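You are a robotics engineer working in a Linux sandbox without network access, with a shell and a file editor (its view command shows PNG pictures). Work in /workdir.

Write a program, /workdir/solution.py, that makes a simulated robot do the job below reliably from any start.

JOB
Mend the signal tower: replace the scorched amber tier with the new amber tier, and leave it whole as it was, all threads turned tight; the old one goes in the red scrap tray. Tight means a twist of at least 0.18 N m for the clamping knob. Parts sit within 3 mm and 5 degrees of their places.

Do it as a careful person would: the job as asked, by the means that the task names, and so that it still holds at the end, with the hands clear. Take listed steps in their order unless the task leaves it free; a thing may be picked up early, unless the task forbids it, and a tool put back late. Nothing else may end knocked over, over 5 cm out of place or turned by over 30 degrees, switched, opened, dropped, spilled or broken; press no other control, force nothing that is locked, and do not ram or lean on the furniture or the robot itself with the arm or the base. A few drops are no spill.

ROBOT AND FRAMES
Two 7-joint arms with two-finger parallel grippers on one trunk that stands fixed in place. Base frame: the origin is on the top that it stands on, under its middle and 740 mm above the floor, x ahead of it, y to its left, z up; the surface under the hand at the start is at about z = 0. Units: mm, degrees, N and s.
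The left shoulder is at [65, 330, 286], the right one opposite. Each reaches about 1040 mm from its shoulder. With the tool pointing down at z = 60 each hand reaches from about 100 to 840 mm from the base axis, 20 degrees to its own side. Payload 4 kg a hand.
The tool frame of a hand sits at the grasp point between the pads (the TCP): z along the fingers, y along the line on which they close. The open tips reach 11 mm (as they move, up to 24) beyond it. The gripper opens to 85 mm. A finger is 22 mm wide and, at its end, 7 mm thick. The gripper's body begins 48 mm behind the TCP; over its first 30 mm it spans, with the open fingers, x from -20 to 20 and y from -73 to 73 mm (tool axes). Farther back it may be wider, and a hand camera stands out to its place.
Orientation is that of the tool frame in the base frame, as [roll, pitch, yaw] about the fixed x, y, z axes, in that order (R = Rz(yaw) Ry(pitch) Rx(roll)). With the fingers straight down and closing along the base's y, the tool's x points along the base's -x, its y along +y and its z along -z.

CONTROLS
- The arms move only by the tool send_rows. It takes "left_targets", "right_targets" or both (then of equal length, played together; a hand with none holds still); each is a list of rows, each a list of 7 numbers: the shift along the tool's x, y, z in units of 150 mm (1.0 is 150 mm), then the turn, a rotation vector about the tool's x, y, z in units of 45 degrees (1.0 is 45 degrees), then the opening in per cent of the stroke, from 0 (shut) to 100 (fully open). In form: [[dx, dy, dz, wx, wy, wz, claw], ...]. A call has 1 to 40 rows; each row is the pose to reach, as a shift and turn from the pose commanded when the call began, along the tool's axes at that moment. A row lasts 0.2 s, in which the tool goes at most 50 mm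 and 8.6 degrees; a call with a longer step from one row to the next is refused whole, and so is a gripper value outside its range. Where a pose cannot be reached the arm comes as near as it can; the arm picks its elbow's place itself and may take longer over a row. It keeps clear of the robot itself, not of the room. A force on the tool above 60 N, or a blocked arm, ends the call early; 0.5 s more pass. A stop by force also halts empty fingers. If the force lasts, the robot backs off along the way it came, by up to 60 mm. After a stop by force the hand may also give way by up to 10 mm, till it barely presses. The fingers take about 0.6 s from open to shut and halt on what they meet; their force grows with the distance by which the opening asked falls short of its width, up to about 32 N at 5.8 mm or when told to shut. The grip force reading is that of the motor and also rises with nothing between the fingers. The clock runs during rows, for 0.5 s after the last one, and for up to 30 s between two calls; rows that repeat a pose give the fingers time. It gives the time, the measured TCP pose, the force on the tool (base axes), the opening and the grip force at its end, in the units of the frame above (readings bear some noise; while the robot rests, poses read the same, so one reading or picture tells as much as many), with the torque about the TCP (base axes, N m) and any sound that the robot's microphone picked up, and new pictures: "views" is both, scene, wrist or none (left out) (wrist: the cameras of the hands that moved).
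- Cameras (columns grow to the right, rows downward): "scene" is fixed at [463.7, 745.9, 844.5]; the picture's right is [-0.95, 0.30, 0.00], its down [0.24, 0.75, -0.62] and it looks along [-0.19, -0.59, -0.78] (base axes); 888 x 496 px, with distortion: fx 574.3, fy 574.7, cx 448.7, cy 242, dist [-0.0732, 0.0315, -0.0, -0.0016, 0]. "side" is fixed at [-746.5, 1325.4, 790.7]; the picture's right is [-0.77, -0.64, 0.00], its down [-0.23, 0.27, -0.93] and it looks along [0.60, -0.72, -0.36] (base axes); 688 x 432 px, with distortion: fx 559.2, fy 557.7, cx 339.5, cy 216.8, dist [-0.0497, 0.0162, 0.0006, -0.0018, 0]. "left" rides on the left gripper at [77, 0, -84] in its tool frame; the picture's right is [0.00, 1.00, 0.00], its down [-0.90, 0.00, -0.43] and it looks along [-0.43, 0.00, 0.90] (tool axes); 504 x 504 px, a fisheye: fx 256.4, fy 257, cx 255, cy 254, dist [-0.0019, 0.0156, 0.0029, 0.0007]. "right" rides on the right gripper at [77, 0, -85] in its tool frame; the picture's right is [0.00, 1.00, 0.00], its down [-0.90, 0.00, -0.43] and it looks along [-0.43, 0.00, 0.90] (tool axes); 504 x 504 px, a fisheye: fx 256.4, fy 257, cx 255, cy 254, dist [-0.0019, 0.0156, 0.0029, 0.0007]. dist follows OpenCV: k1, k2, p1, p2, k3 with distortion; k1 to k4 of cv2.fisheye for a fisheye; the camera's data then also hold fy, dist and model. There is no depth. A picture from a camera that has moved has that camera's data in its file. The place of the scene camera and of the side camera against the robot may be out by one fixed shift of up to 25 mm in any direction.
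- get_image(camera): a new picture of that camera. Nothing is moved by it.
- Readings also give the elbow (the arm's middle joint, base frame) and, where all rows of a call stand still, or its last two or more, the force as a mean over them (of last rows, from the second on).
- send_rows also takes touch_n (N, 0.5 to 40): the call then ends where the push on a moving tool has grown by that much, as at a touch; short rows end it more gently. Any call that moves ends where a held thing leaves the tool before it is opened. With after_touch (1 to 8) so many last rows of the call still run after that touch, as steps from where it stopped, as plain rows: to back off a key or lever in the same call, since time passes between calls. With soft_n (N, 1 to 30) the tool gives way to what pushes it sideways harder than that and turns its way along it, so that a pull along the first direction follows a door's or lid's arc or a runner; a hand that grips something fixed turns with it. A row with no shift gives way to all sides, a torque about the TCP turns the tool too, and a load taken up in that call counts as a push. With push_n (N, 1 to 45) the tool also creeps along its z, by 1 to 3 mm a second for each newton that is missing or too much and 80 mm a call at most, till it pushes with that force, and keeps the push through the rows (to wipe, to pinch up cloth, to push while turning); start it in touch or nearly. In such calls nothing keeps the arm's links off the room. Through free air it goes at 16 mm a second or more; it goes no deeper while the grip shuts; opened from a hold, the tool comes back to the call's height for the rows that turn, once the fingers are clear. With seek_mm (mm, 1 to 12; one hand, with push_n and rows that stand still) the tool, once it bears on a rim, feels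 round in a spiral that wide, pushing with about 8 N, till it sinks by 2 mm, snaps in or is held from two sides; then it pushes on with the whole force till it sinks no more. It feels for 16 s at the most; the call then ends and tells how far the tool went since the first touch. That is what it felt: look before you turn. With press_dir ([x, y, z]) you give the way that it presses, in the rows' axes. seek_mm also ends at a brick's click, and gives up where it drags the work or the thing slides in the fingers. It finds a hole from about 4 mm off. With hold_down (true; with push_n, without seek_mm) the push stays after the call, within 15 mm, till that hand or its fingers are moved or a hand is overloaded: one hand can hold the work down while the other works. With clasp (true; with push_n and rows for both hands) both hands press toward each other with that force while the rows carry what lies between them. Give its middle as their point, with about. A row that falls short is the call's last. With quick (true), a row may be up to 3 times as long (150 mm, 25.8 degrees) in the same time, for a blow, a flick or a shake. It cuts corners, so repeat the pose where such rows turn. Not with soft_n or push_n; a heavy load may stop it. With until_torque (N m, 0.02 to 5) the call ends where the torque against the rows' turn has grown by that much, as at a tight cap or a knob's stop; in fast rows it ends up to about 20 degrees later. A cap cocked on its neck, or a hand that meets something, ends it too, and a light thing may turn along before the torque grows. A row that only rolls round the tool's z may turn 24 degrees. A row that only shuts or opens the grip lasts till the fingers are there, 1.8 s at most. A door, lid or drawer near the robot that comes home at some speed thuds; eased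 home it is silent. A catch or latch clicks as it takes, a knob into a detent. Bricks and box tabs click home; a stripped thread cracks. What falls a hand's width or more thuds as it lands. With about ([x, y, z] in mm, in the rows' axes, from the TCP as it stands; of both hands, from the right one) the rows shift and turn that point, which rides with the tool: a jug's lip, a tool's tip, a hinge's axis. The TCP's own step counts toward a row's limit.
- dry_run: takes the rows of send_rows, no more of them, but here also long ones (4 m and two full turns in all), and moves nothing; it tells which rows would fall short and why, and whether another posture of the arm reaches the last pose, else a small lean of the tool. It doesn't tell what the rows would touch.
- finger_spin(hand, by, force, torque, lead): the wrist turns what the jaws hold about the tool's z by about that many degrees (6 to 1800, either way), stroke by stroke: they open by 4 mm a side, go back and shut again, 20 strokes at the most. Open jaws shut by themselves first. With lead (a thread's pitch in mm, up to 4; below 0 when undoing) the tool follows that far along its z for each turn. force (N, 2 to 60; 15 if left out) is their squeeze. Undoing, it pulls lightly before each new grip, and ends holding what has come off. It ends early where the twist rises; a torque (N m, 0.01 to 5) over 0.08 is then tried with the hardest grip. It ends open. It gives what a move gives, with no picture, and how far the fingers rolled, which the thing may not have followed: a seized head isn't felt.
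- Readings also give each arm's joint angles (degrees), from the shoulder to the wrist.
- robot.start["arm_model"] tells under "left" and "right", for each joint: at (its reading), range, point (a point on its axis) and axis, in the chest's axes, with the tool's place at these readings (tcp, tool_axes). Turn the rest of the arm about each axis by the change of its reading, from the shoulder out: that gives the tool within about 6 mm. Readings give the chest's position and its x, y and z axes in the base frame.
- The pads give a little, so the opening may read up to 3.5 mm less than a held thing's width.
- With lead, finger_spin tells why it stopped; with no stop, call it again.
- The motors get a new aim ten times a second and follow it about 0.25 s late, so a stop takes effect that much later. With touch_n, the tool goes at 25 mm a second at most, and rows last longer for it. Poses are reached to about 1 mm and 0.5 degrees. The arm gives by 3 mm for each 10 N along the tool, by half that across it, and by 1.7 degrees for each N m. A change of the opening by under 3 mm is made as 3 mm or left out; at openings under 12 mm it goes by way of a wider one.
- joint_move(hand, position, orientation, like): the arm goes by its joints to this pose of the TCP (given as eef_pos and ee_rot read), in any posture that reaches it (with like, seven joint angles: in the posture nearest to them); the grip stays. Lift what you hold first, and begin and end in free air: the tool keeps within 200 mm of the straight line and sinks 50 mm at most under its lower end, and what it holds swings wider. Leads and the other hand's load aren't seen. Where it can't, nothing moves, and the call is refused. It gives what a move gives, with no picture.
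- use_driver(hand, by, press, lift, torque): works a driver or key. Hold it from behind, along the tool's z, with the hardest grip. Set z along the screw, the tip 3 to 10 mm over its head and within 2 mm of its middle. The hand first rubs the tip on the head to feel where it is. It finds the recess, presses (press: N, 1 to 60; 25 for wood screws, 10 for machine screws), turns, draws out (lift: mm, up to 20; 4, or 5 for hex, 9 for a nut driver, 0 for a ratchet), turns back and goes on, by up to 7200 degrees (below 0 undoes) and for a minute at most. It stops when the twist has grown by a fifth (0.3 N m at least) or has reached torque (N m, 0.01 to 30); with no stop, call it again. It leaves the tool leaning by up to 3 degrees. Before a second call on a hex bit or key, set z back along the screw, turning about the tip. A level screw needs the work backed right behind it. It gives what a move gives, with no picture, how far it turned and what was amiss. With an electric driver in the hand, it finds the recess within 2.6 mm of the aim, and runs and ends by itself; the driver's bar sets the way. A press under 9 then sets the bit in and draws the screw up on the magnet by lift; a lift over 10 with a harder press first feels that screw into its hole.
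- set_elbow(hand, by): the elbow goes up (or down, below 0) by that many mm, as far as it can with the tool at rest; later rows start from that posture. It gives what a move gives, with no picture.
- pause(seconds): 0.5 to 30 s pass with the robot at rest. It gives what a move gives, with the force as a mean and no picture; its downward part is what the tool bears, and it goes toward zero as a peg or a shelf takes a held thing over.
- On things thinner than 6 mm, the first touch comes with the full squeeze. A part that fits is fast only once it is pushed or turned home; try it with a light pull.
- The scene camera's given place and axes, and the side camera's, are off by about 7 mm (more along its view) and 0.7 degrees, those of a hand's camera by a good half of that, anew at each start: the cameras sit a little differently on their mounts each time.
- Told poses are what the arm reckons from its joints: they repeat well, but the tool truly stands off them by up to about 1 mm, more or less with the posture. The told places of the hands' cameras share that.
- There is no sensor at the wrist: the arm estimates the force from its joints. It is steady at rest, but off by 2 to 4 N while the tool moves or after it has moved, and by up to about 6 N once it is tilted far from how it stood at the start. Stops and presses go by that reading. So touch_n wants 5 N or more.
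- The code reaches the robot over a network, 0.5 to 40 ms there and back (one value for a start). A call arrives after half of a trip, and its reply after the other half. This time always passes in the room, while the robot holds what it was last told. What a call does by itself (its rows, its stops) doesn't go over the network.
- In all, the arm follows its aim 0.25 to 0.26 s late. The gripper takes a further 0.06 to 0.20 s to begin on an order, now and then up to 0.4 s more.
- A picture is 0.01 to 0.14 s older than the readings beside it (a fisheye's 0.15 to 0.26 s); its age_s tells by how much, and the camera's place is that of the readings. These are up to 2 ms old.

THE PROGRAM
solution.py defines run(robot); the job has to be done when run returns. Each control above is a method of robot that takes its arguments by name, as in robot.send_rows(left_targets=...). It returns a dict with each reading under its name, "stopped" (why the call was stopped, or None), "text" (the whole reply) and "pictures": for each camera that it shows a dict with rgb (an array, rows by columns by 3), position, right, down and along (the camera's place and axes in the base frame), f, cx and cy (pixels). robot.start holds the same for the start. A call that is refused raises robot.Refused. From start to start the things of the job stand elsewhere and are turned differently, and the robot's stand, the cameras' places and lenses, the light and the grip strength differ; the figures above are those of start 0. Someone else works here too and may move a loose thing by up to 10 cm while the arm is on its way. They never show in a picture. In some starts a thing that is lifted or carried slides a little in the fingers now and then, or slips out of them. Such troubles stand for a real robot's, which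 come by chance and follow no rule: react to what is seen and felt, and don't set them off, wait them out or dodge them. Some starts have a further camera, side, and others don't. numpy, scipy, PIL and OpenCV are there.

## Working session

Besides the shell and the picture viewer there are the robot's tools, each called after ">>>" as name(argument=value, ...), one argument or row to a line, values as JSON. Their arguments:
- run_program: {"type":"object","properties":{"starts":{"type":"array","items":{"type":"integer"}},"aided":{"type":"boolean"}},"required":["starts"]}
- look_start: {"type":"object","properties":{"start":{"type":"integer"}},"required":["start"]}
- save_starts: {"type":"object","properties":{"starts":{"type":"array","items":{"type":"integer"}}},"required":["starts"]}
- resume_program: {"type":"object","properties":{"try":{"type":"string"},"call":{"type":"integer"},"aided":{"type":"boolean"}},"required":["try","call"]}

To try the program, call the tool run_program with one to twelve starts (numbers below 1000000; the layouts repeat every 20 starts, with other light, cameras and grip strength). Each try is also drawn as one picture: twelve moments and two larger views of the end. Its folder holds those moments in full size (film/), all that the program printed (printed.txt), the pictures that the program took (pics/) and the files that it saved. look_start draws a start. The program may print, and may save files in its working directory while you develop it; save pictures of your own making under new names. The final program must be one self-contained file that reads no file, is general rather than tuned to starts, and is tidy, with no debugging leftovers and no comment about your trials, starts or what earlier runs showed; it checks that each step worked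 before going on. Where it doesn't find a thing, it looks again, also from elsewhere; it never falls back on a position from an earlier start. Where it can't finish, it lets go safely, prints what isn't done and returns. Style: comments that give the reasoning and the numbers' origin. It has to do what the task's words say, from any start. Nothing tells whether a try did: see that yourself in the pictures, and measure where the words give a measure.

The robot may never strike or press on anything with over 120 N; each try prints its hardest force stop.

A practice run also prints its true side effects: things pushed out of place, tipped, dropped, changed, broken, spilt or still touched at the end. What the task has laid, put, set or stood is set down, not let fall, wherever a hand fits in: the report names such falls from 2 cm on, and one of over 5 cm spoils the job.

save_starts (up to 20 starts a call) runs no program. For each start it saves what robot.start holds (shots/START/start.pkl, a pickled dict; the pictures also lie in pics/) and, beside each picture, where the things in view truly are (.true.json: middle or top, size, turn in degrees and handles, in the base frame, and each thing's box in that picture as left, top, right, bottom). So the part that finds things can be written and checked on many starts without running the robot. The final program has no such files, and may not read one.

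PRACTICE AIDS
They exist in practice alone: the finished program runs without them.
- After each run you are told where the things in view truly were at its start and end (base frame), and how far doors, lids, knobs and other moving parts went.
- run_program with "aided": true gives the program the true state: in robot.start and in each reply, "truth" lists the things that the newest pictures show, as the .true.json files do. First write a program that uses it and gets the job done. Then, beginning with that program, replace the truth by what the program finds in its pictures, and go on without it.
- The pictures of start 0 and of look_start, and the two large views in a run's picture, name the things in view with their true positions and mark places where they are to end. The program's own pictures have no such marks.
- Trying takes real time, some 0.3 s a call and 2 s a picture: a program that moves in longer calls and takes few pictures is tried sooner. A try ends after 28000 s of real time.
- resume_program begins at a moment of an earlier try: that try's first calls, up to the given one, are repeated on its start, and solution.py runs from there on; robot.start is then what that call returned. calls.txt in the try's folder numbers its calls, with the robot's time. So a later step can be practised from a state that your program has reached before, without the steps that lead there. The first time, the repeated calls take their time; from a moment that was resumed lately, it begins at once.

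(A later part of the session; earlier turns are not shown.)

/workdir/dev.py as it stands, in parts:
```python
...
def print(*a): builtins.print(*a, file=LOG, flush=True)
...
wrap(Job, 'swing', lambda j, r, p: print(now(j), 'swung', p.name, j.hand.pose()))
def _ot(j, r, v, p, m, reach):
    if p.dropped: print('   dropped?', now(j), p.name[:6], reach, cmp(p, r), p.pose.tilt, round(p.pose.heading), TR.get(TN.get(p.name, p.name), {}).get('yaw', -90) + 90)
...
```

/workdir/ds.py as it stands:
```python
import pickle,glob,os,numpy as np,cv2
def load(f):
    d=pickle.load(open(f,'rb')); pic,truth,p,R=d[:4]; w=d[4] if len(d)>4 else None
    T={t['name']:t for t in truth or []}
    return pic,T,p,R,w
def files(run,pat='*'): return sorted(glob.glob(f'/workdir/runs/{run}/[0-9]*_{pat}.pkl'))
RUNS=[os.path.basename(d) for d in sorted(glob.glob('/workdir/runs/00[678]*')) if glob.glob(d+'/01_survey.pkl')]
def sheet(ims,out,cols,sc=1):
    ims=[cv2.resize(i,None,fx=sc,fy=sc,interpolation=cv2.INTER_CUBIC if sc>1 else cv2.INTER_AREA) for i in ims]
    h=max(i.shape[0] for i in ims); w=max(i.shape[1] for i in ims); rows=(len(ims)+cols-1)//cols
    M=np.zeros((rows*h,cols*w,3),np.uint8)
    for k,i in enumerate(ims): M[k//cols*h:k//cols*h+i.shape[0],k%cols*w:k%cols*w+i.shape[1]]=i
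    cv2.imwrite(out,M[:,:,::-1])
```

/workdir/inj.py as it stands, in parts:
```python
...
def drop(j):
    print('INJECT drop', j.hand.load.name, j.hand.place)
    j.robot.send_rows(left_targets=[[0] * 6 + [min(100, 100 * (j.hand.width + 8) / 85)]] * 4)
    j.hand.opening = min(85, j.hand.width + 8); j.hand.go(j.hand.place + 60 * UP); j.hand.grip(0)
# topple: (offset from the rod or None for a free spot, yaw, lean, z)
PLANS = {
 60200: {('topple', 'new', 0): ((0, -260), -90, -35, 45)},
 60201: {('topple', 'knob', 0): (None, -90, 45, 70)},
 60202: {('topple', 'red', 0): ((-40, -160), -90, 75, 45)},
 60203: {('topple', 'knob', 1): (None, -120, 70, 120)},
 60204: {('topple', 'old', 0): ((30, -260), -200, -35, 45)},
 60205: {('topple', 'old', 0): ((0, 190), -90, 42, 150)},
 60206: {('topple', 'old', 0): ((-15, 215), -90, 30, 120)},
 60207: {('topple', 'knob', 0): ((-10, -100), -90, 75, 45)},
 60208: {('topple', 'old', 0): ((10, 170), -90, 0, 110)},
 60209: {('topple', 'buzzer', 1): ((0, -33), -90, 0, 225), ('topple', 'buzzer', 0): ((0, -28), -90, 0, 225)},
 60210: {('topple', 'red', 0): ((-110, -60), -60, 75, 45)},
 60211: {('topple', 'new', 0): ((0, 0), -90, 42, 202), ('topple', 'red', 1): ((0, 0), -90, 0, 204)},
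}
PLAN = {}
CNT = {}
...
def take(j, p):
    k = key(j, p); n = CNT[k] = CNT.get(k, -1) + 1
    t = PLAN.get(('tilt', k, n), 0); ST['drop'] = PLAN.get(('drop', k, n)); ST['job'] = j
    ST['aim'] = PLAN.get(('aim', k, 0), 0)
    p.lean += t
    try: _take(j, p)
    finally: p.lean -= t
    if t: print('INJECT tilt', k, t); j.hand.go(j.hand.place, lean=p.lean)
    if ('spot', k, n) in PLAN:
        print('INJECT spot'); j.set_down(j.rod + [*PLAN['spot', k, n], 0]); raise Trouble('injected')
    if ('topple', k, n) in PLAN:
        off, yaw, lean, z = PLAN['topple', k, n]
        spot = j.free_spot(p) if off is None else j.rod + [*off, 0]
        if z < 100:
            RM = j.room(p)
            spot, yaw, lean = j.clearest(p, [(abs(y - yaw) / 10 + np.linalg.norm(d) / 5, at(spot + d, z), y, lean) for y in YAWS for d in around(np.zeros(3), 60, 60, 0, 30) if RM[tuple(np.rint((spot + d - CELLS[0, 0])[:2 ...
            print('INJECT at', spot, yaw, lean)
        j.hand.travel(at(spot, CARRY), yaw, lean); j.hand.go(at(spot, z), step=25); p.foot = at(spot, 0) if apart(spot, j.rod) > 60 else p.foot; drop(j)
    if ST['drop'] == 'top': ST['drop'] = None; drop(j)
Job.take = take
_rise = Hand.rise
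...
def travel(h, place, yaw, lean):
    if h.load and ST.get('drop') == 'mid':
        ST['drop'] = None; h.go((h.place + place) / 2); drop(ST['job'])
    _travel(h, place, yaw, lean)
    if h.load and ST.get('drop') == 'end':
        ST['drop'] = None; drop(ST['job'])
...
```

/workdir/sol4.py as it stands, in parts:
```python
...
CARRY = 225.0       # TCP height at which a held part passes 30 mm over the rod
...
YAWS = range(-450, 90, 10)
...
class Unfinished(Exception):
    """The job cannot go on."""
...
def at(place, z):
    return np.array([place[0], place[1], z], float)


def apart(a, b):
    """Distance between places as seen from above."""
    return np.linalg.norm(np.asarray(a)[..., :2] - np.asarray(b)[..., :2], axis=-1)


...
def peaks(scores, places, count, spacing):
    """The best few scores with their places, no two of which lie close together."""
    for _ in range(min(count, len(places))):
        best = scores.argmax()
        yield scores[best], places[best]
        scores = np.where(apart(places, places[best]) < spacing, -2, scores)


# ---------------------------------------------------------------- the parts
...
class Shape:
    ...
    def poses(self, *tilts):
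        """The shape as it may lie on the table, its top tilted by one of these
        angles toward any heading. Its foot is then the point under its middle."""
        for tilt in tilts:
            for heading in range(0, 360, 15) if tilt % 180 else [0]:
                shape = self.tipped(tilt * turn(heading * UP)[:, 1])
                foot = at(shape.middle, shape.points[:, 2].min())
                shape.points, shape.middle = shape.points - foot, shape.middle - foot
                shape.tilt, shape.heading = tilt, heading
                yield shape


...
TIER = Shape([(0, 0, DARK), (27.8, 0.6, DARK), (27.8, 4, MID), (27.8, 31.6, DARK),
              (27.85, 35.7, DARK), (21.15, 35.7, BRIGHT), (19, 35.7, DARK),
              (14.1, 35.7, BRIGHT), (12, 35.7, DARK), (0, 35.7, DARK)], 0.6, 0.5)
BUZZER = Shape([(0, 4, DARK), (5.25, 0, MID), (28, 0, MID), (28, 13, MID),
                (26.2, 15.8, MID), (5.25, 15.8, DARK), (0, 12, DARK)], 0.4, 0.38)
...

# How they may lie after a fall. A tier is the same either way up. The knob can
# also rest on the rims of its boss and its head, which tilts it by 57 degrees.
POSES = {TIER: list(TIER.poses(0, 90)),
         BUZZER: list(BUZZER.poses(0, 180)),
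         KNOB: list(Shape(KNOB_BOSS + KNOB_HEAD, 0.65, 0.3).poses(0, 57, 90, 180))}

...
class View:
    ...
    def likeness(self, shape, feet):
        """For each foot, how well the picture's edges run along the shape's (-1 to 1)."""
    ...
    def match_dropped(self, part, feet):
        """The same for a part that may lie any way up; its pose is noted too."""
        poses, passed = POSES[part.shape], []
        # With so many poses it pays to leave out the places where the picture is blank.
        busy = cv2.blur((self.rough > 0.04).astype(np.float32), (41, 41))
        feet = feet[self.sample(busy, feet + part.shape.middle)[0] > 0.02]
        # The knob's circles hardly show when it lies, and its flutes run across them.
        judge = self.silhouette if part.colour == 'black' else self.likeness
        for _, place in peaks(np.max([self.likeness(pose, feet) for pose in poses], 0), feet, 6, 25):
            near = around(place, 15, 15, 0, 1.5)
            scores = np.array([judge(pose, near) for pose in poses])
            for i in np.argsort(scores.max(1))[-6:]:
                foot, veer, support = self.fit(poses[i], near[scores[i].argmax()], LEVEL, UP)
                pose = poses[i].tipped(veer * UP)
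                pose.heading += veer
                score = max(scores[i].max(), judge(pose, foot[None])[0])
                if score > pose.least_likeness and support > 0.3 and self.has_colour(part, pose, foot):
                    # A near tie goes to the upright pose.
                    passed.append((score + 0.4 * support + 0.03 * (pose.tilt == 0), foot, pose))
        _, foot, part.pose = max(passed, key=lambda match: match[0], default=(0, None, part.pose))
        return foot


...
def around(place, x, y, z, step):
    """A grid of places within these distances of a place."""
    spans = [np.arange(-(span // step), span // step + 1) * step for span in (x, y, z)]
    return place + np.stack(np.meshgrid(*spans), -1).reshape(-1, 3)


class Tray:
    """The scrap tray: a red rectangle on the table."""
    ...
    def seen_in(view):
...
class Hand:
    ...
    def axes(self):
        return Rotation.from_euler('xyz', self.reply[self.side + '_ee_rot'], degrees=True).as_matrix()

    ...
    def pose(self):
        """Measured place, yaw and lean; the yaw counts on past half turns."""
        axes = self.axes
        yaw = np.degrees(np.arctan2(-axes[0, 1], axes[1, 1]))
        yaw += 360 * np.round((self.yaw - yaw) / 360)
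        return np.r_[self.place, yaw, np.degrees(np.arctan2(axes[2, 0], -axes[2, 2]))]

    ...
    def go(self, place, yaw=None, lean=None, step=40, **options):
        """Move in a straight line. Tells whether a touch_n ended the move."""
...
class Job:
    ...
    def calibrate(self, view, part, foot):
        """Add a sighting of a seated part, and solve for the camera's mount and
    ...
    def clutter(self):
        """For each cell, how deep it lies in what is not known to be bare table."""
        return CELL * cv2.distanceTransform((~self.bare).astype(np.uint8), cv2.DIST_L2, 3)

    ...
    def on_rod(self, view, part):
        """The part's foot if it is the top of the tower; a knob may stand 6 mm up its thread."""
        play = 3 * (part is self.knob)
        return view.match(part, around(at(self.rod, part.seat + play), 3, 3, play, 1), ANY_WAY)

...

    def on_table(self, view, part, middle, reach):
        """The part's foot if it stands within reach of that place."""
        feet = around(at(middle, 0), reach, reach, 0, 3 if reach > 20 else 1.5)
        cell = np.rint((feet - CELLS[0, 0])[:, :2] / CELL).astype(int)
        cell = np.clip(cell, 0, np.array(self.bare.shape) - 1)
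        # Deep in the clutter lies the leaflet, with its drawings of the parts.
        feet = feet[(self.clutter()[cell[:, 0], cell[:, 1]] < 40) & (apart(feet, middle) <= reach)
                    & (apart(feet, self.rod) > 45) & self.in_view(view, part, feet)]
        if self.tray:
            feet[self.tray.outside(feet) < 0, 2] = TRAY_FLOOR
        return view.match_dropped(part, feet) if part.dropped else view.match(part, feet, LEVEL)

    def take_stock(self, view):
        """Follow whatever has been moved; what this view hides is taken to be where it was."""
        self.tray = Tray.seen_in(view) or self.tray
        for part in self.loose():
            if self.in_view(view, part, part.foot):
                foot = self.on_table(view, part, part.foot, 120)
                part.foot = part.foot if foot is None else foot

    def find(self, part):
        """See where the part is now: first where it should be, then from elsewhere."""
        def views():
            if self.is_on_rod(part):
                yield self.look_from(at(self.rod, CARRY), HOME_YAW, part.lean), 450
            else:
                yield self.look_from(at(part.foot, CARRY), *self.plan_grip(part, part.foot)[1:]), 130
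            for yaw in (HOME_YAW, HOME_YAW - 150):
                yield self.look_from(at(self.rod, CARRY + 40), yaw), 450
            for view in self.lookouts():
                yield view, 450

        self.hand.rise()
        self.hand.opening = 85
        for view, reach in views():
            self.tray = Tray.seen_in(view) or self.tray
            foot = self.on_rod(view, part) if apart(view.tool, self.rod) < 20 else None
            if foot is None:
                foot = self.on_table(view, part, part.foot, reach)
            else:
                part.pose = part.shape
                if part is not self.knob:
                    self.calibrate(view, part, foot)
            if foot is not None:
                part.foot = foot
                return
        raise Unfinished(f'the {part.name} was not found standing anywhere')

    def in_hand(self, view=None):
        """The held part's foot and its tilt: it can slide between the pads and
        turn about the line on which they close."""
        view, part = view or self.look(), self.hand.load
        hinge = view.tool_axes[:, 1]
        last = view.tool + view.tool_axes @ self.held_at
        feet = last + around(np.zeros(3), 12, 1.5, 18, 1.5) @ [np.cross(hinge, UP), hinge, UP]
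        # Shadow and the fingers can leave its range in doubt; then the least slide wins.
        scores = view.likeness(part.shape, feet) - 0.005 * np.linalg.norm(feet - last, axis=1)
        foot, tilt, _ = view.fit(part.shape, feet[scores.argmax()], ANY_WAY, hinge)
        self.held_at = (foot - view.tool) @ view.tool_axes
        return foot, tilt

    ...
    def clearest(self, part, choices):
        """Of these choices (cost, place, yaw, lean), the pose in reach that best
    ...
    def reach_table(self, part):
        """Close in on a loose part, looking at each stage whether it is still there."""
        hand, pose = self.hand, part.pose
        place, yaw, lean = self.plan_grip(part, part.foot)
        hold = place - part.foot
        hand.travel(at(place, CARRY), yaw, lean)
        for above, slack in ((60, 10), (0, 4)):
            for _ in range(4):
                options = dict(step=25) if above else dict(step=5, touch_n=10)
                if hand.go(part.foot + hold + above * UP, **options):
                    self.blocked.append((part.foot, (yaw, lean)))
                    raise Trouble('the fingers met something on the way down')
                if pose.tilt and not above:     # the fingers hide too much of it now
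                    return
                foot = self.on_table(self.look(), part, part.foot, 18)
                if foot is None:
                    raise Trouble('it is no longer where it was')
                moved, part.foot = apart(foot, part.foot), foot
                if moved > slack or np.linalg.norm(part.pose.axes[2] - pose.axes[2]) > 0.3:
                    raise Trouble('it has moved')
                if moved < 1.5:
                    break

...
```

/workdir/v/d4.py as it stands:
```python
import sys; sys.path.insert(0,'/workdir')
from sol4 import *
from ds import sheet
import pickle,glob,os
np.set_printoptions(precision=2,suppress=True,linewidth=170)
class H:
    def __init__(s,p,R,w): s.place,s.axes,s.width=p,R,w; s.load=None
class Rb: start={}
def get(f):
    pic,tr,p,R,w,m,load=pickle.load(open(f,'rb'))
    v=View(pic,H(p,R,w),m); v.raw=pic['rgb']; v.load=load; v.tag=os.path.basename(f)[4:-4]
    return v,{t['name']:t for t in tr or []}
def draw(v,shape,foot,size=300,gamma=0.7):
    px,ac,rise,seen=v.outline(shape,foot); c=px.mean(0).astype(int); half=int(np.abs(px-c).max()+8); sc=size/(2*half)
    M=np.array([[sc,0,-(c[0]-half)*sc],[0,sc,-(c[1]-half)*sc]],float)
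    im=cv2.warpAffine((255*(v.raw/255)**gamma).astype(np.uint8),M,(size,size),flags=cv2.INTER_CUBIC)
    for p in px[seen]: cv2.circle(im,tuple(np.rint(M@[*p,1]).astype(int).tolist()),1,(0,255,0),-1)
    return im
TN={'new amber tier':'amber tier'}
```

View /workdir/v/x1.png

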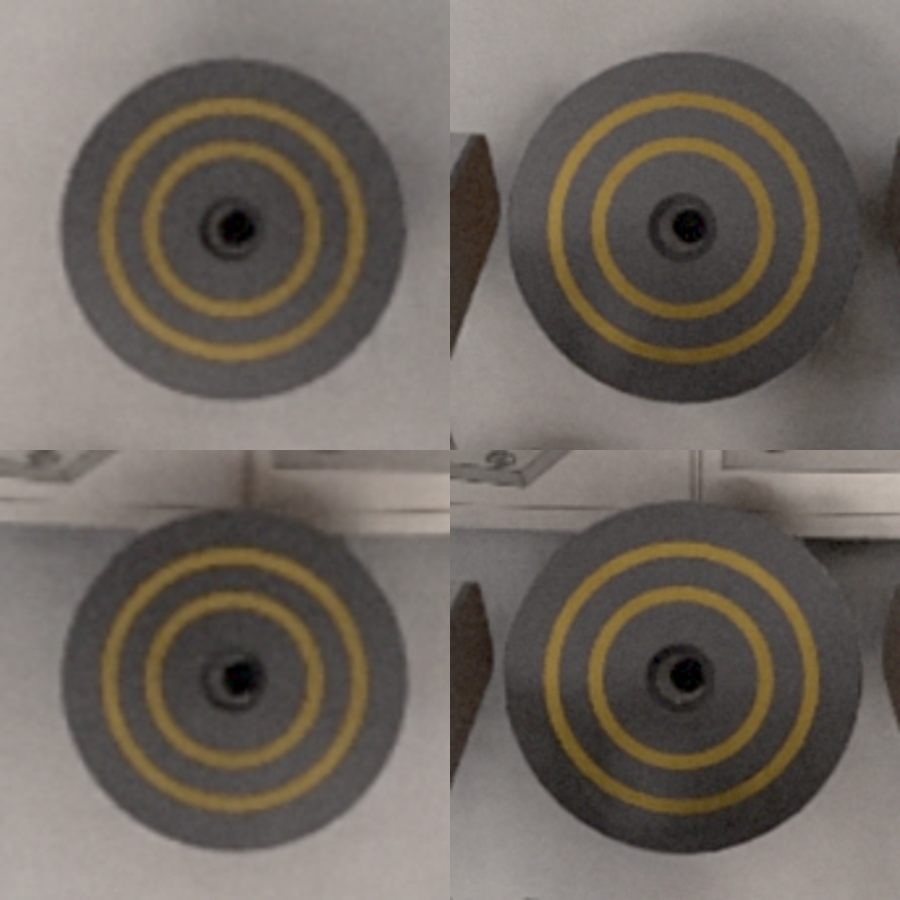

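```bash
cd /workdir; cp sol4.py v/sol4_039.py; python3 - <<'E'
s=open('sol4.py').read()
def rep(a,b,n=1):
    global s
    assert s.count(a)==n,(a,s.count(a))
    s=s.replace(a,b)
rep('''            for heading in range(0, 360, 15) if tilt % 180 else [0]:
''','''            # As many headings as keep the poses 15 degrees apart.
            for heading in np.linspace(0, 360, 1 + round(23 * np.sin(np.radians(tilt))), endpoint=False):
''')
rep('''# How they may lie after a fall. A tier is the same either way up. The knob can
# also rest on the rims of its boss and its head, which tilts it by 57 degrees.
POSES = {TIER: list(TIER.poses(0, 90)),
         BUZZER: list(BUZZER.poses(0, 180)),
''','''# How they may lie after a fall, flat or leaning on something. A tier is the same either way
# up. The knob can rest on the rims of its boss and its head, which tilts it by 57 degrees.
POSES = {TIER: list(TIER.poses(0, 15, 30, 45, 60, 90)),
         BUZZER: list(BUZZER.poses(0, 15, 30, 150, 165, 180)),
''')
rep('''        for _, place in peaks(np.max([self.likeness(pose, feet) for pose in poses], 0), feet, 6, 25):
''','''        rough = np.max([self.likeness(pose, feet) for pose in poses if pose.tilt % 90 == 0], 0)
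        for _, place in peaks(rough, feet, 6, 25):
''')
rep('''                    # A near tie goes to the upright pose.
                    passed.append((score + 0.4 * support + 0.03 * (pose.tilt == 0), foot, pose))
''','''                    # A near tie goes to lying flat.
                    passed.append((score + 0.4 * support + 0.03 * (pose.tilt % 180 == 0), foot, pose))
''')
open('sol4.py','w').write(s)
E
cd v; cat > g13.py <<'E'
from d4 import *
import time,random,collections
from multiprocessing import Pool
cv2.setNumThreads(1)
J=Job(Rb); P={p.name:p for p in J.parts}
def cases(pat,n0):
    random.seed(1); C=[]
    for f in sorted(sum([glob.glob(p) for p in pat],[])):
        if not ('views' in f or 'reach_table' in f): continue
        d=pickle.load(open(f,'rb'))
        for t in d[1] or []:
            name={'amber tier':'new amber tier'}.get(t['name'],t['name'])
            if name in P and name!=d[6] and t['centre'][2]<45 and apart(d[2],t['centre'])<60: C.append((f,name,t['tilt'],t['centre'],d[2][2]))
    G=collections.defaultdict(list)
    for c in C: G[P[c[1]].colour if 'tier' not in c[1] else 'tier', 0 if c[2]<2 else 180 if c[2]>178 else 90 if abs(c[2]-90)<3 else 45].append(c)
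    out=[]
    for k,v in G.items(): random.shuffle(v); out+=v[:n0]
    return out
def one(c):
    f,name,tilt,cen,z=c; v,tr=get(f); p=P[name]; p.pose=p.shape
    t0=time.process_time()
    z0=4 if (cen[2]-(18 if 'tier' in name else 0) in (4,14) and cen[1]>330) else 0
    foot=v.match_dropped(p,around(at(cen,z0)+[3,-4,0],18,18,0,1.5))
    return name[:6],tilt,round(z),None if foot is None else (p.pose.tilt,round(float(apart(foot,cen)),1)),round(time.process_time()-t0,1),f[14:]
if __name__=='__main__':
    C=cases(sys.argv[2:] or ['/workdir/runs/03[789]*/*.pkl'],int(sys.argv[1]))
    with Pool(2) as Q: R=Q.map(one,C,1)
    ok=collections.Counter(); n=collections.Counter()
    for r in R:
        t=r[1]; k=(r[0] if r[0] in('buzzer','clampi') else 'tier',t)
        if k[0]=='tier': t=min(t,180-t)
        good=r[3] is not None and abs(r[3][0]-t)<10 and r[3][1]<7
        n[k]+=1; ok[k]+=good
        if not good or t%90>2: print(r)
    print({k:(ok[k],n[k]) for k in n}, 'cpu',np.mean([r[4] for r in R]))
E
timeout 575 python3 g13.py 12
```

```text
('clampi', 0, 27, None, 2.5, '039_start60203/052_reach_table.pkl')
('clampi', 90, 225, (57, 4.7), 1.3, '038_start60103/054_views.pkl')
('clampi', 90, 30, None, 2.8, '037_start60003/071_reach_table.pkl')
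('clampi', 90, 225, (57, 4.3), 1.8, '039_start60203/055_views.pkl')
('buzzer', 90, 225, None, 4.1, '037_start60009/047_views.pkl')
('new am', 134, 85, (45, 0.8), 17.5, '039_start60200/033_reach_table.pkl')
('new am', 134, 225, (45, 0.9), 17.3, '039_start60200/034_views.pkl')
('new am', 134, 224, (45, 1.2), 16.6, '039_start60200/036_views.pkl')
('new am', 134, 85, (45, 0.5), 16.4, '039_start60200/035_reach_table.pkl')
('new am', 134, 225, (45, 0.4), 15.6, '039_start60200/032_views.pkl')
('clampi', 57, 91, (57, 3.0), 1.9, '039_start60207/015_reach_table.pkl')
('clampi', 57, 226, (57, 3.6), 1.5, '039_start60207/014_views.pkl')
{('clampi', 0): (11, 12), ('buzzer', 0): (12, 12), ('tier', 0): (12, 12), ('clampi', 180): (12, 12), ('clampi', 90): (9, 12), ('tier', 180): (12, 12), ('buzzer', 180): (6, 6), ('buzzer', 90): (0, 1), ('tier', 90): (12, 12), ('tier', 134): (5, 5), ('clampi', 57): (2, 2)} cpu 8.411224489795918
```

```bash
cd /workdir; python3 - <<'E'
s=open('sol4.py').read()
def rep(a,b,n=1):
    global s
    assert s.count(a)==n,(a,s.count(a))
    s=s.replace(a,b)
rep('''        best = scores.argmax()
        yield scores[best], places[best]
        scores = np.where(apart(places, places[best]) < spacing, -2, scores)
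''','''        best = scores.argmax()
        if scores[best] > -np.inf:
            yield scores[best], places[best]
        scores = np.where(apart(places, places[best]) < spacing, -np.inf, scores)
''')
rep('''    def on_table(self, view, part, middle, reach):
        """The part's foot if it stands within reach of that place."""
''','''    def on_table(self, view, part, middle, reach, depth=40):
        """The part's foot if it lies within reach of that place, and less deep than this in the clutter."""
''')
rep('''        # Deep in the clutter lies the leaflet, with its drawings of the parts.
        feet = feet[(self.clutter()[cell[:, 0], cell[:, 1]] < 40) &''','''        feet = feet[(self.clutter()[cell[:, 0], cell[:, 1]] < depth) &''')
rep('''                foot = self.on_table(view, part, part.foot, 120)
''','''                foot = self.on_table(view, part, part.foot, 120, depth=10)
''')
a=s.index("        self.hand.opening = 85\n        for view, reach in views():"); b=s.index("    def in_hand(self")
s=s[:a]+'''        self.hand.opening = 85
        # The leaflet, with its drawings of the parts, is clutter; so the bare table comes first.
        for depth in (10, 40):
            for view, reach in views():
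                self.tray = Tray.seen_in(view) or self.tray
                foot = self.on_rod(view, part) if apart(view.tool, self.rod) < 20 else None
                if foot is None:
                    foot = self.on_table(view, part, part.foot, reach, depth)
                else:
                    part.pose = part.shape
                    if part is not self.knob:
                        self.calibrate(view, part, foot)
                if foot is not None:
                    part.foot = foot
                    return
        raise Unfinished(f'the {part.name} was not found')

'''+s[b:]
rep('''                if pose.tilt and not above:     # the fingers hide too much of it now
''','''                if part.dropped and not above:      # the fingers now hide too much to tell how it lies
''')
rep('''                if moved > slack or np.linalg.norm(part.pose.axes[2] - pose.axes[2]) > 0.3:
''','''                alike = bool(part.pose.tilt) == bool(pose.tilt) and abs(part.pose.axes[2] @ pose.axes[2]) > 0.8
                if moved > slack or not alike:
''')
open('sol4.py','w').write(s)
s=open('dev.py').read()
s=s.replace("def _ot(j, r, v, p, m, reach):","def _ot(j, r, v, p, m, reach, depth=40):")
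open('dev.py','w').write(s)
s=open('inj.py').read()
a=s.index("PLANS = {"); b=s.index("PLAN = {}")
s=s[:a]+'''PLANS = {
 60300: {('topple', 'new', 0): ((0, -260), -90, -35, 45)},
 60301: {('drop', 'red', 0): (0, -70, 50), ('drop', 'buzzer', 0): (-68, 0, 45)},
 60302: {('drop', 'old', 0): (0, 118, 65), ('drop', 'knob', 1): (0, -52, 55)},
 60303: {('drop', 'red', 0): (-78, 190, 65), ('drop', 'buzzer', 1): (-5, -66, 45)},
 60304: {('drop', 'old', 0): (-70, 180, 65), ('drop', 'new', 0): (-66, -10, 50)},
 60305: {('drop', 'buzzer', 0): (-80, 185, 60), ('drop', 'knob', 0): (-52, 5, 55)},
 60306: {('drop', 'red', 0): ('buzzer', 25, 50)},
 60307: {('drop', 'old', 0): ('red', 36, 70)},
 60308: {('drop', 'buzzer', 0): ('new', 34, 66)},
 60309: {('drop', 'red', 0): ('knob', 22, 60)},
 60310: {('drop', 'knob', 0): (0, 190, 90)},
 60311: {('drop', 'old', 0): (-35, 225, 40), ('drop', 'new', 0): (10, 190, 120)},
}
'''+s[b:]
a=s.index("    if ST['drop'] == 'top'"); b=s.index("Job.take = take")
s=s[:a]+'''    if isinstance(ST['drop'], tuple):
        x, y, z = ST['drop']; ST['drop'] = None
        spot = getattr(j, x).foot + [y * 0.7, -y * 0.7, 0] if isinstance(x, str) else j.rod + [x, y, 0]
        spot, yaw, lean = j.clearest(p, [(0, at(spot, z), yy, j.held_lean) for yy in YAWS])
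        j.hand.travel(at(spot, CARRY), yaw, lean); j.hand.go(at(spot, z), step=5, touch_n=8); p.foot = at(spot, 0); drop(j)
'''+s[b:]
open('inj.py','w').write(s)
E
cat sol4.py dev.py inj.py > solution.py; python3 -c "import solution"; rm -f log.txt
```

```text
(no output)
```

>>> run_program(
  starts=[60300,60301,60302,60303,60304,60305,60306,60307,60308,60309,60310,60311],
  aided=true,
)

```text
start 60300: the program ran to its end; ended at 847 s after 332 calls; force stops 0; side effects: none; picture: runs/040_start60300/film.png
truly, at the start (base frame, mm): green tier middle [365.0, 230.0, 54.0], turned -90.0 degrees; amber tier middle [216.0, 42.0, 18.0], turned 136.0 degrees; red tier middle [365.0, 230.0, 126.0], turned -90.0 degrees; buzzer middle [365.0, 230.0, 152.0], turned -90.0 degrees; clamping knob middle [365.0, 230.0, 172.0], turned -90.0 degrees; scorched amber tier middle [365.0, 230.0, 90.0], turned -90.0 degrees; red scrap tray top [365.0, 420.0, 4.0], turned -90.0 degrees; scrap tray middle [365.0, 420.0, 15.0], turned -90.0 degrees
truly, at the end (base frame, mm): green tier middle [365.0, 230.0, 54.0], turned -90.0 degrees; amber tier middle [365.0, 231.0, 90.0], turned -100.0 degrees; red tier middle [366.0, 230.0, 126.0], turned -89.0 degrees; buzzer middle [365.0, 229.0, 152.0], turned -90.0 degrees; clamping knob middle [365.0, 230.0, 172.0], turned -25.0 degrees; scorched amber tier middle [365.0, 420.0, 22.0], turned -59.0 degrees; red scrap tray top [365.0, 420.0, 4.0], turned -90.0 degrees; tower leaflet middle [588.0, 188.0, 133.0], turned -80.0 degrees; scrap tray middle [365.0, 420.0, 15.0], turned -90.0 degrees
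INJECT at [364.6 -59.3  45. ] -90 -35
INJECT drop new amber tier [364.2 -59.2  45. ]
new amber tier: it is not between the fingers
The knob resists with 0.44 N m.
The tower is mended, and the scorched tier is in the tray.

start 60301: the program ran to its end; ended at 910 s after 376 calls; force stops 0; side effects: none; picture: runs/040_start60301/film.png
truly, at the start (base frame, mm): green tier middle [365.0, 230.0, 54.0], turned -90.0 degrees; amber tier middle [258.0, 121.0, 18.0], turned 45.0 degrees; red tier middle [365.0, 230.0, 126.0], turned -90.0 degrees; buzzer middle [365.0, 230.0, 152.0], turned -90.0 degrees; clamping knob middle [365.0, 230.0, 172.0], turned -90.0 degrees; scorched amber tier middle [365.0, 230.0, 90.0], turned -90.0 degrees; red scrap tray top [365.0, 420.0, 4.0], turned -90.0 degrees; scrap tray middle [365.0, 420.0, 15.0], turned -90.0 degrees; tower leaflet middle [613.0, 257.0, 133.0], turned -82.0 degrees; red tape gun middle [304.0, 754.0, 29.0], turned 10.0 degrees
truly, at the end (base frame, mm): green tier middle [365.0, 230.0, 54.0], turned -90.0 degrees; amber tier middle [364.0, 230.0, 90.0], turned 45.0 degrees; red tier middle [366.0, 230.0, 126.0], turned 71.0 degrees; buzzer middle [366.0, 230.0, 152.0], turned -75.0 degrees; clamping knob middle [365.0, 230.0, 172.0], turned -46.0 degrees; scorched amber tier middle [365.0, 420.0, 22.0], turned -60.0 degrees; red scrap tray top [365.0, 420.0, 4.0], turned -90.0 degrees; tower leaflet middle [613.0, 257.0, 133.0], turned -82.0 degrees; scrap tray middle [365.0, 420.0, 15.0], turned -90.0 degrees
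INJECT drop buzzer [296.4 230.7  45.5]
buzzer: it is not between the fingers
buzzer: the arm fell short
INJECT drop red tier [364.9 160.   50. ]
red tier: it is not between the fingers
clamping knob: it is no longer where it was
The knob resists with 0.53 N m.
The tower is mended, and the scorched tier is in the tray.

start 60302: the program ran to its end; ended at 971 s after 409 calls; force stops 0; side effects: none; picture: runs/040_start60302/film.png
truly, at the start (base frame, mm): green tier middle [365.0, 180.0, 54.0], turned -90.0 degrees; amber tier middle [253.0, 61.0, 18.0], turned 160.0 degrees; red tier middle [365.0, 180.0, 126.0], turned -90.0 degrees; buzzer middle [365.0, 180.0, 152.0], turned -90.0 degrees; clamping knob middle [365.0, 180.0, 172.0], turned -90.0 degrees; scorched amber tier middle [365.0, 180.0, 90.0], turned -90.0 degrees; red scrap tray top [365.0, 370.0, 4.0], turned -90.0 degrees; tower leaflet middle [617.0, 283.0, 133.0], turned -101.0 degrees; red tape gun middle [304.0, 704.0, 29.0], turned 10.0 degrees; scrap tray middle [365.0, 370.0, 15.0], turned -90.0 degrees
truly, at the end (base frame, mm): green tier middle [365.0, 180.0, 54.0], turned -90.0 degrees; amber tier middle [365.0, 179.0, 90.0], turned 160.0 degrees; red tier middle [365.0, 180.0, 126.0], turned -98.0 degrees; buzzer middle [365.0, 179.0, 152.0], turned -89.0 degrees; clamping knob middle [365.0, 180.0, 172.0], turned 21.0 degrees; scorched amber tier middle [366.0, 373.0, 22.0], turned -166.0 degrees; red scrap tray top [365.0, 377.0, 4.0], turned -91.0 degrees; tower leaflet middle [617.0, 283.0, 133.0], turned -101.0 degrees; scrap tray middle [365.0, 377.0, 15.0], turned -91.0 degrees
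INJECT drop scorched amber tier [364.6 298.1  64.8]
scorched amber tier: it is not between the fingers
scorched amber tier: it is not between the fingers
INJECT drop clamping knob [363.7 128.   73.3]
clamping knob: it is not between the fingers
The knob resists with 0.50 N m.
The tower is mended, and the scorched tier is in the tray.

start 60303: the program ran to its end; ended at 872 s after 356 calls; force stops 0; side effects: none; picture: runs/040_start60303/film.png
truly, at the start (base frame, mm): green tier middle [365.0, 280.0, 54.0], turned -90.0 degrees; amber tier middle [410.0, 139.0, 18.0], turned -81.0 degrees; red tier middle [365.0, 280.0, 126.0], turned -90.0 degrees; buzzer middle [365.0, 280.0, 152.0], turned -90.0 degrees; clamping knob middle [365.0, 280.0, 172.0], turned -90.0 degrees; scorched amber tier middle [365.0, 280.0, 90.0], turned -90.0 degrees; red scrap tray top [365.0, 470.0, 4.0], turned -90.0 degrees; scrap tray middle [365.0, 470.0, 15.0], turned -90.0 degrees; red plug middle [308.0, -105.0, 6.0], turned 180.0 degrees; blue plug middle [232.0, -65.0, 6.0], turned 180.0 degrees
truly, at the end (base frame, mm): green tier middle [365.0, 280.0, 54.0], turned -90.0 degrees; amber tier middle [365.0, 280.0, 90.0], turned -80.0 degrees; red tier middle [365.0, 280.0, 126.0], turned 178.0 degrees; buzzer middle [365.0, 281.0, 152.0], turned -74.0 degrees; clamping knob middle [365.0, 280.0, 172.0], turned 158.0 degrees; scorched amber tier middle [364.0, 469.0, 22.0], turned -61.0 degrees; red scrap tray top [365.0, 470.0, 4.0], turned -90.0 degrees; scrap tray middle [365.0, 470.0, 15.0], turned -90.0 degrees; tower leaflet middle [667.0, 308.0, 133.0], turned -92.0 degrees
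INJECT drop red tier [287.6 470.7  64.7]
red tier: it is not between the fingers
INJECT drop buzzer [359.7 215.   45. ]
buzzer: it is not between the fingers
buzzer: the arm fell short
The knob resists with 0.41 N m.
The tower is mended, and the scorched tier is in the tray.

start 60304: the program ran to its end; ended at 1007 s after 470 calls; force stops 0; side effects: none; picture: runs/040_start60304/film.png
truly, at the start (base frame, mm): green tier middle [365.0, 180.0, 54.0], turned -90.0 degrees; amber tier middle [296.0, 18.0, 18.0], turned -119.0 degrees; red tier middle [365.0, 180.0, 126.0], turned -90.0 degrees; buzzer middle [365.0, 180.0, 152.0], turned -90.0 degrees; clamping knob middle [365.0, 180.0, 172.0], turned -90.0 degrees; scorched amber tier middle [365.0, 180.0, 90.0], turned -90.0 degrees; red scrap tray top [365.0, 370.0, 4.0], turned -90.0 degrees; scrap tray middle [365.0, 370.0, 15.0], turned -90.0 degrees; tower leaflet middle [571.0, 283.0, 133.0], turned -90.0 degrees; red tape gun middle [304.0, 704.0, 29.0], turned 10.0 degrees
truly, at the end (base frame, mm): green tier middle [365.0, 180.0, 54.0], turned -90.0 degrees; amber tier middle [287.0, 159.0, 22.0], turned 170.0 degrees; red tier middle [204.0, 64.0, 18.0], turned -90.0 degrees; buzzer middle [480.0, -16.0, 8.0], turned -80.0 degrees; clamping knob middle [405.0, 39.0, 13.0], turned 0.0 degrees; scorched amber tier middle [365.0, 371.0, 22.0], turned -64.0 degrees; red scrap tray top [365.0, 370.0, 4.0], turned -90.0 degrees; tower leaflet middle [571.0, 283.0, 133.0], turned -90.0 degrees; scrap tray middle [365.0, 370.0, 15.0], turned -90.0 degrees
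4.6]
scorched amber tier: it is not between the fingers
scorched amber tier: the arm fell short
INJECT drop new amber tier [299.4 169.9  50.5]
new amber tier: it is not between the fingers
new amber tier: it has moved
new amber tier: it has moved
new amber tier: it has moved
new amber tier: it has moved
new amber tier: it has moved
new amber tier: it has moved
new amber tier: it has moved
new amber tier: it has moved
new amber tier: it has moved
Stopped: the new amber tier did not get to its place. Not done: put the new amber tier on; put the red tier back; put the buzzer back; screw the knob

start 60305: the program ran to its end; ended at 562 s after 347 calls; force stops 0; side effects: none; picture: runs/040_start60305/film.png
truly, at the start (base frame, mm): green tier middle [365.0, 180.0, 54.0], turned -90.0 degrees; amber tier middle [248.0, 31.0, 18.0], turned -2.0 degrees; red tier middle [365.0, 180.0, 126.0], turned -90.0 degrees; buzzer middle [365.0, 180.0, 152.0], turned -90.0 degrees; clamping knob middle [365.0, 180.0, 172.0], turned -90.0 degrees; scorched amber tier middle [365.0, 180.0, 90.0], turned -90.0 degrees; red scrap tray top [365.0, 370.0, 4.0], turned -90.0 degrees; tower leaflet middle [611.0, 142.0, 133.0], turned -91.0 degrees; blue plug middle [232.0, -165.0, 6.0], turned 179.0 degrees; red plug middle [308.0, -205.0, 6.0], turned 179.0 degrees; scrap tray middle [365.0, 370.0, 15.0], turned -90.0 degrees
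truly, at the end (base frame, mm): green tier middle [365.0, 180.0, 54.0], turned -90.0 degrees; amber tier middle [248.0, 31.0, 18.0], turned -2.0 degrees; red tier middle [366.0, 180.0, 126.0], turned -90.0 degrees; buzzer middle [260.0, 365.0, 28.0], turned -90.0 degrees; clamping knob middle [416.0, 47.0, 13.0], turned -88.0 degrees; scorched amber tier middle [365.0, 180.0, 90.0], turned -90.0 degrees; red scrap tray top [365.0, 370.0, 4.0], turned -90.0 degrees; tower leaflet middle [611.0, 142.0, 133.0], turned -91.0 degrees; scrap tray middle [365.0, 370.0, 15.0], turned -90.0 degrees
ping knob [313.8 184.  177.8]
clamping knob: it is not between the fingers
INJECT drop buzzer [285.2 364.6  60. ]
buzzer: it is not between the fingers
buzzer: it is no longer where it was
buzzer: it is no longer where it was
buzzer: no grip is in reach
buzzer: no grip is in reach
buzzer: no grip is in reach
buzzer: no grip is in reach
buzzer: no grip is in reach
buzzer: no grip is in reach
buzzer: no grip is in reach
buzzer: no grip is in reach
Stopped: the buzzer did not get to its place. Not done: take the buzzer off; take the red tier off; put the scorched tier into the tray; put the new a

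start 60306: the program ran to its end; ended at 926 s after 366 calls; force stops 0; side effects: none; picture: runs/040_start60306/film.png
truly, at the start (base frame, mm): green tier middle [365.0, 180.0, 54.0], turned -90.0 degrees; amber tier middle [447.0, 211.0, 18.0], turned -139.0 degrees; red tier middle [365.0, 180.0, 126.0], turned -90.0 degrees; buzzer middle [365.0, 180.0, 152.0], turned -90.0 degrees; clamping knob middle [365.0, 180.0, 172.0], turned -90.0 degrees; scorched amber tier middle [365.0, 180.0, 90.0], turned -90.0 degrees; red scrap tray top [365.0, 370.0, 4.0], turned -90.0 degrees; scrap tray middle [365.0, 370.0, 15.0], turned -90.0 degrees; tower leaflet middle [623.0, 192.0, 133.0], turned -87.0 degrees; red tape gun middle [304.0, 704.0, 29.0], turned 10.0 degrees
truly, at the end (base frame, mm): green tier middle [364.0, 180.0, 54.0], turned -90.0 degrees; amber tier middle [364.0, 180.0, 90.0], turned 44.0 degrees; red tier middle [365.0, 181.0, 126.0], turned -75.0 degrees; buzzer middle [365.0, 180.0, 152.0], turned -91.0 degrees; clamping knob middle [365.0, 180.0, 172.0], turned -38.0 degrees; scorched amber tier middle [366.0, 369.0, 22.0], turned -60.0 degrees; red scrap tray top [365.0, 370.0, 4.0], turned -90.0 degrees; tower leaflet middle [623.0, 192.0, 133.0], turned -87.0 degrees; scrap tray middle [365.0, 370.0, 15.0], turned -90.0 degrees
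INJECT drop red tier [330.   27.9  49.4]
red tier: it is not between the fingers
red tier: it is no longer where it was
red tier: it is no longer where it was
The knob resists with 0.57 N m.
The tower is mended, and the scorched tier is in the tray.

start 60307: the program ran to its end; ended at 859 s after 336 calls; force stops 0; side effects: none; picture: runs/040_start60307/film.png
truly, at the start (base frame, mm): green tier middle [365.0, 180.0, 54.0], turned -90.0 degrees; amber tier middle [328.0, 88.0, 18.0], turned -167.0 degrees; red tier middle [365.0, 180.0, 126.0], turned -90.0 degrees; buzzer middle [365.0, 180.0, 152.0], turned -90.0 degrees; clamping knob middle [365.0, 180.0, 172.0], turned -90.0 degrees; scorched amber tier middle [365.0, 180.0, 90.0], turned -90.0 degrees; red scrap tray top [365.0, 370.0, 4.0], turned -90.0 degrees; scrap tray middle [365.0, 370.0, 15.0], turned -90.0 degrees; tower leaflet middle [653.0, 232.0, 133.0], turned -98.0 degrees
truly, at the end (base frame, mm): green tier middle [364.0, 180.0, 54.0], turned -90.0 degrees; amber tier middle [364.0, 180.0, 90.0], turned -148.0 degrees; red tier middle [365.0, 180.0, 126.0], turned -89.0 degrees; buzzer middle [365.0, 180.0, 152.0], turned -90.0 degrees; clamping knob middle [365.0, 180.0, 172.0], turned -20.0 degrees; scorched amber tier middle [365.0, 370.0, 22.0], turned 138.0 degrees; red scrap tray top [365.0, 370.0, 4.0], turned -90.0 degrees; scrap tray middle [365.0, 370.0, 15.0], turned -90.0 degrees; tower leaflet middle [653.0, 232.0, 133.0], turned -98.0 degrees
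INJECT drop scorched amber tier [505.  225.2  70. ]
scorched amber tier: it is not between the fingers
The knob resists with 0.52 N m.
The tower is mended, and the scorched tier is in the tray.

start 60308: the program ran to its end; ended at 374 s after 201 calls; force stops 0; side effects: none; picture: runs/040_start60308/film.png
truly, at the start (base frame, mm): green tier middle [365.0, 280.0, 54.0], turned -90.0 degrees; amber tier middle [386.0, 124.0, 18.0], turned 69.0 degrees; red tier middle [365.0, 280.0, 126.0], turned -90.0 degrees; buzzer middle [365.0, 280.0, 152.0], turned -90.0 degrees; clamping knob middle [365.0, 280.0, 172.0], turned -90.0 degrees; scorched amber tier middle [365.0, 280.0, 90.0], turned -90.0 degrees; red scrap tray top [365.0, 470.0, 4.0], turned -90.0 degrees; tower leaflet middle [603.0, 192.0, 133.0], turned -102.0 degrees; red plug middle [308.0, -105.0, 6.0], turned 179.0 degrees; scrap tray middle [365.0, 470.0, 15.0], turned -90.0 degrees; blue plug middle [232.0, -65.0, 6.0], turned 179.0 degrees
truly, at the end (base frame, mm): green tier middle [365.0, 280.0, 54.0], turned -90.0 degrees; amber tier middle [386.0, 124.0, 18.0], turned 69.0 degrees; red tier middle [365.0, 280.0, 126.0], turned -90.0 degrees; buzzer middle [426.0, 88.0, 28.0], turned -126.0 degrees; clamping knob middle [280.0, 127.0, 13.0], turned -155.0 degrees; scorched amber tier middle [365.0, 280.0, 90.0], turned -90.0 degrees; red scrap tray top [365.0, 470.0, 4.0], turned -90.0 degrees; tower leaflet middle [603.0, 192.0, 133.0], turned -102.0 degrees; scrap tray middle [365.0, 470.0, 15.0], turned -90.0 degrees
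INJECT drop buzzer [409.8  99.7  66.3]
buzzer: it is not between the fingers
buzzer: it is no longer where it was
buzzer: no grip is in reach
buzzer: no grip is in reach
buzzer: no grip is in reach
buzzer: no grip is in reach
buzzer: no grip is in reach
buzzer: no grip is in reach
buzzer: no grip is in reach
buzzer: no grip is in reach
buzzer: no grip is in reach
Stopped: the buzzer did not get to its place. Not done: take the buzzer off; take the red tier off; put the scorched tier into the tray; put the new a

start 60309: the program ran to its end; ended at 855 s after 335 calls; force stops 0; side effects: none; picture: runs/040_start60309/film.png
truly, at the start (base frame, mm): green tier middle [365.0, 180.0, 54.0], turned -90.0 degrees; amber tier middle [365.0, -19.0, 18.0], turned -144.0 degrees; red tier middle [365.0, 180.0, 126.0], turned -90.0 degrees; buzzer middle [365.0, 180.0, 152.0], turned -90.0 degrees; clamping knob middle [365.0, 180.0, 172.0], turned -90.0 degrees; scorched amber tier middle [365.0, 180.0, 90.0], turned -90.0 degrees; red scrap tray top [365.0, 370.0, 4.0], turned -90.0 degrees; tower leaflet middle [602.0, 189.0, 133.0], turned -90.0 degrees; scrap tray middle [365.0, 370.0, 15.0], turned -90.0 degrees
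truly, at the end (base frame, mm): green tier middle [365.0, 180.0, 54.0], turned -90.0 degrees; amber tier middle [365.0, 180.0, 90.0], turned -144.0 degrees; red tier middle [364.0, 180.0, 126.0], turned -104.0 degrees; buzzer middle [365.0, 179.0, 152.0], turned -91.0 degrees; clamping knob middle [365.0, 180.0, 172.0], turned -20.0 degrees; scorched amber tier middle [365.0, 370.0, 22.0], turned -53.0 degrees; red scrap tray top [365.0, 370.0, 4.0], turned -90.0 degrees; tower leaflet middle [602.0, 189.0, 133.0], turned -90.0 degrees; scrap tray middle [365.0, 370.0, 15.0], turned -90.0 degrees
INJECT drop red tier [301.   42.7  59.7]
red tier: it is not between the fingers
red tier: it is no longer where it was
The knob resists with 0.56 N m.
The tower is mended, and the scorched tier is in the tray.

start 60310: the program ran to its end; ended at 1000 s after 224 calls; force stops 0; side effects: none; picture: runs/040_start60310/film.png
truly, at the start (base frame, mm): green tier middle [365.0, 180.0, 54.0], turned -90.0 degrees; amber tier middle [210.0, 34.0, 18.0], turned -38.0 degrees; red tier middle [365.0, 180.0, 126.0], turned -90.0 degrees; buzzer middle [365.0, 180.0, 152.0], turned -90.0 degrees; clamping knob middle [365.0, 180.0, 172.0], turned -90.0 degrees; scorched amber tier middle [365.0, 180.0, 90.0], turned -90.0 degrees; red scrap tray top [365.0, 370.0, 4.0], turned -90.0 degrees; tower leaflet middle [549.0, 58.0, 133.0], turned -89.0 degrees
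truly, at the end (base frame, mm): green tier middle [365.0, 180.0, 54.0], turned -90.0 degrees; amber tier middle [210.0, 34.0, 18.0], turned -38.0 degrees; red tier middle [365.0, 180.0, 126.0], turned -90.0 degrees; buzzer middle [365.0, 180.0, 152.0], turned -90.0 degrees; clamping knob middle [365.0, 369.0, 17.0], turned 32.0 degrees; scorched amber tier middle [365.0, 180.0, 90.0], turned -90.0 degrees; red scrap tray top [365.0, 370.0, 4.0], turned -90.0 degrees; tower leaflet middle [549.0, 58.0, 133.0], turned -89.0 degrees; scrap tray middle [365.0, 370.0, 15.0], turned -90.0 degrees
knob [364.9 369.2  90.8]
clamping knob: it is not between the fingers
clamping knob: it is no longer where it was
clamping knob: it is no longer where it was
clamping knob: it has moved
clamping knob: it is no longer where it was
clamping knob: it is no longer where it was
clamping knob: it is no longer where it was
clamping knob: it is no longer where it was
clamping knob: it is no longer where it was
clamping knob: it is no longer where it was
Stopped: the clamping knob did not get to its place. Not done: take the knob off; take the buzzer off; take the red tier off; put the scorched tier in

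start 60311: the program ran to its end; ended at 963 s after 340 calls; force stops 0; side effects: scrap tray was pushed out of place; picture: runs/040_start60311/film.png
truly, at the start (base frame, mm): green tier middle [365.0, 180.0, 54.0], turned -90.0 degrees; amber tier middle [404.0, 18.0, 18.0], turned 50.0 degrees; red tier middle [365.0, 180.0, 126.0], turned -90.0 degrees; buzzer middle [365.0, 180.0, 152.0], turned -90.0 degrees; clamping knob middle [365.0, 180.0, 172.0], turned -90.0 degrees; scorched amber tier middle [365.0, 180.0, 90.0], turned -90.0 degrees; red scrap tray top [365.0, 370.0, 4.0], turned -90.0 degrees; red tape gun middle [304.0, 704.0, 29.0], turned 10.0 degrees; scrap tray middle [365.0, 370.0, 15.0], turned -90.0 degrees
truly, at the end (base frame, mm): green tier middle [366.0, 180.0, 54.0], turned -90.0 degrees; amber tier middle [382.0, 369.0, 59.0], turned 74.0 degrees; red tier middle [320.0, -44.0, 18.0], turned -90.0 degrees; buzzer middle [215.0, 20.0, 8.0], turned -90.0 degrees; clamping knob middle [300.0, 49.0, 13.0], turned 29.0 degrees; scorched amber tier middle [363.0, 370.0, 24.0], turned -61.0 degrees; red scrap tray top [353.0, 318.0, 9.0], turned -149.0 degrees; tower leaflet middle [611.0, 220.0, 133.0], turned -81.0 degrees; scrap tray middle [354.0, 318.0, 20.0], turned -149.0 degrees
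ew amber tier: it is not between the fingers
new amber tier: it is no longer where it was
new amber tier: it is no longer where it was
new amber tier: it is no longer where it was
new amber tier: it is no longer where it was
new amber tier: it is no longer where it was
new amber tier: it is no longer where it was
new amber tier: it is no longer where it was
new amber tier: it is no longer where it was
new amber tier: it is no longer where it was
Stopped: the new amber tier did not get to its place. Not done: put the new amber tier on; put the red tier back; put the buzzer back; screw the knob
```

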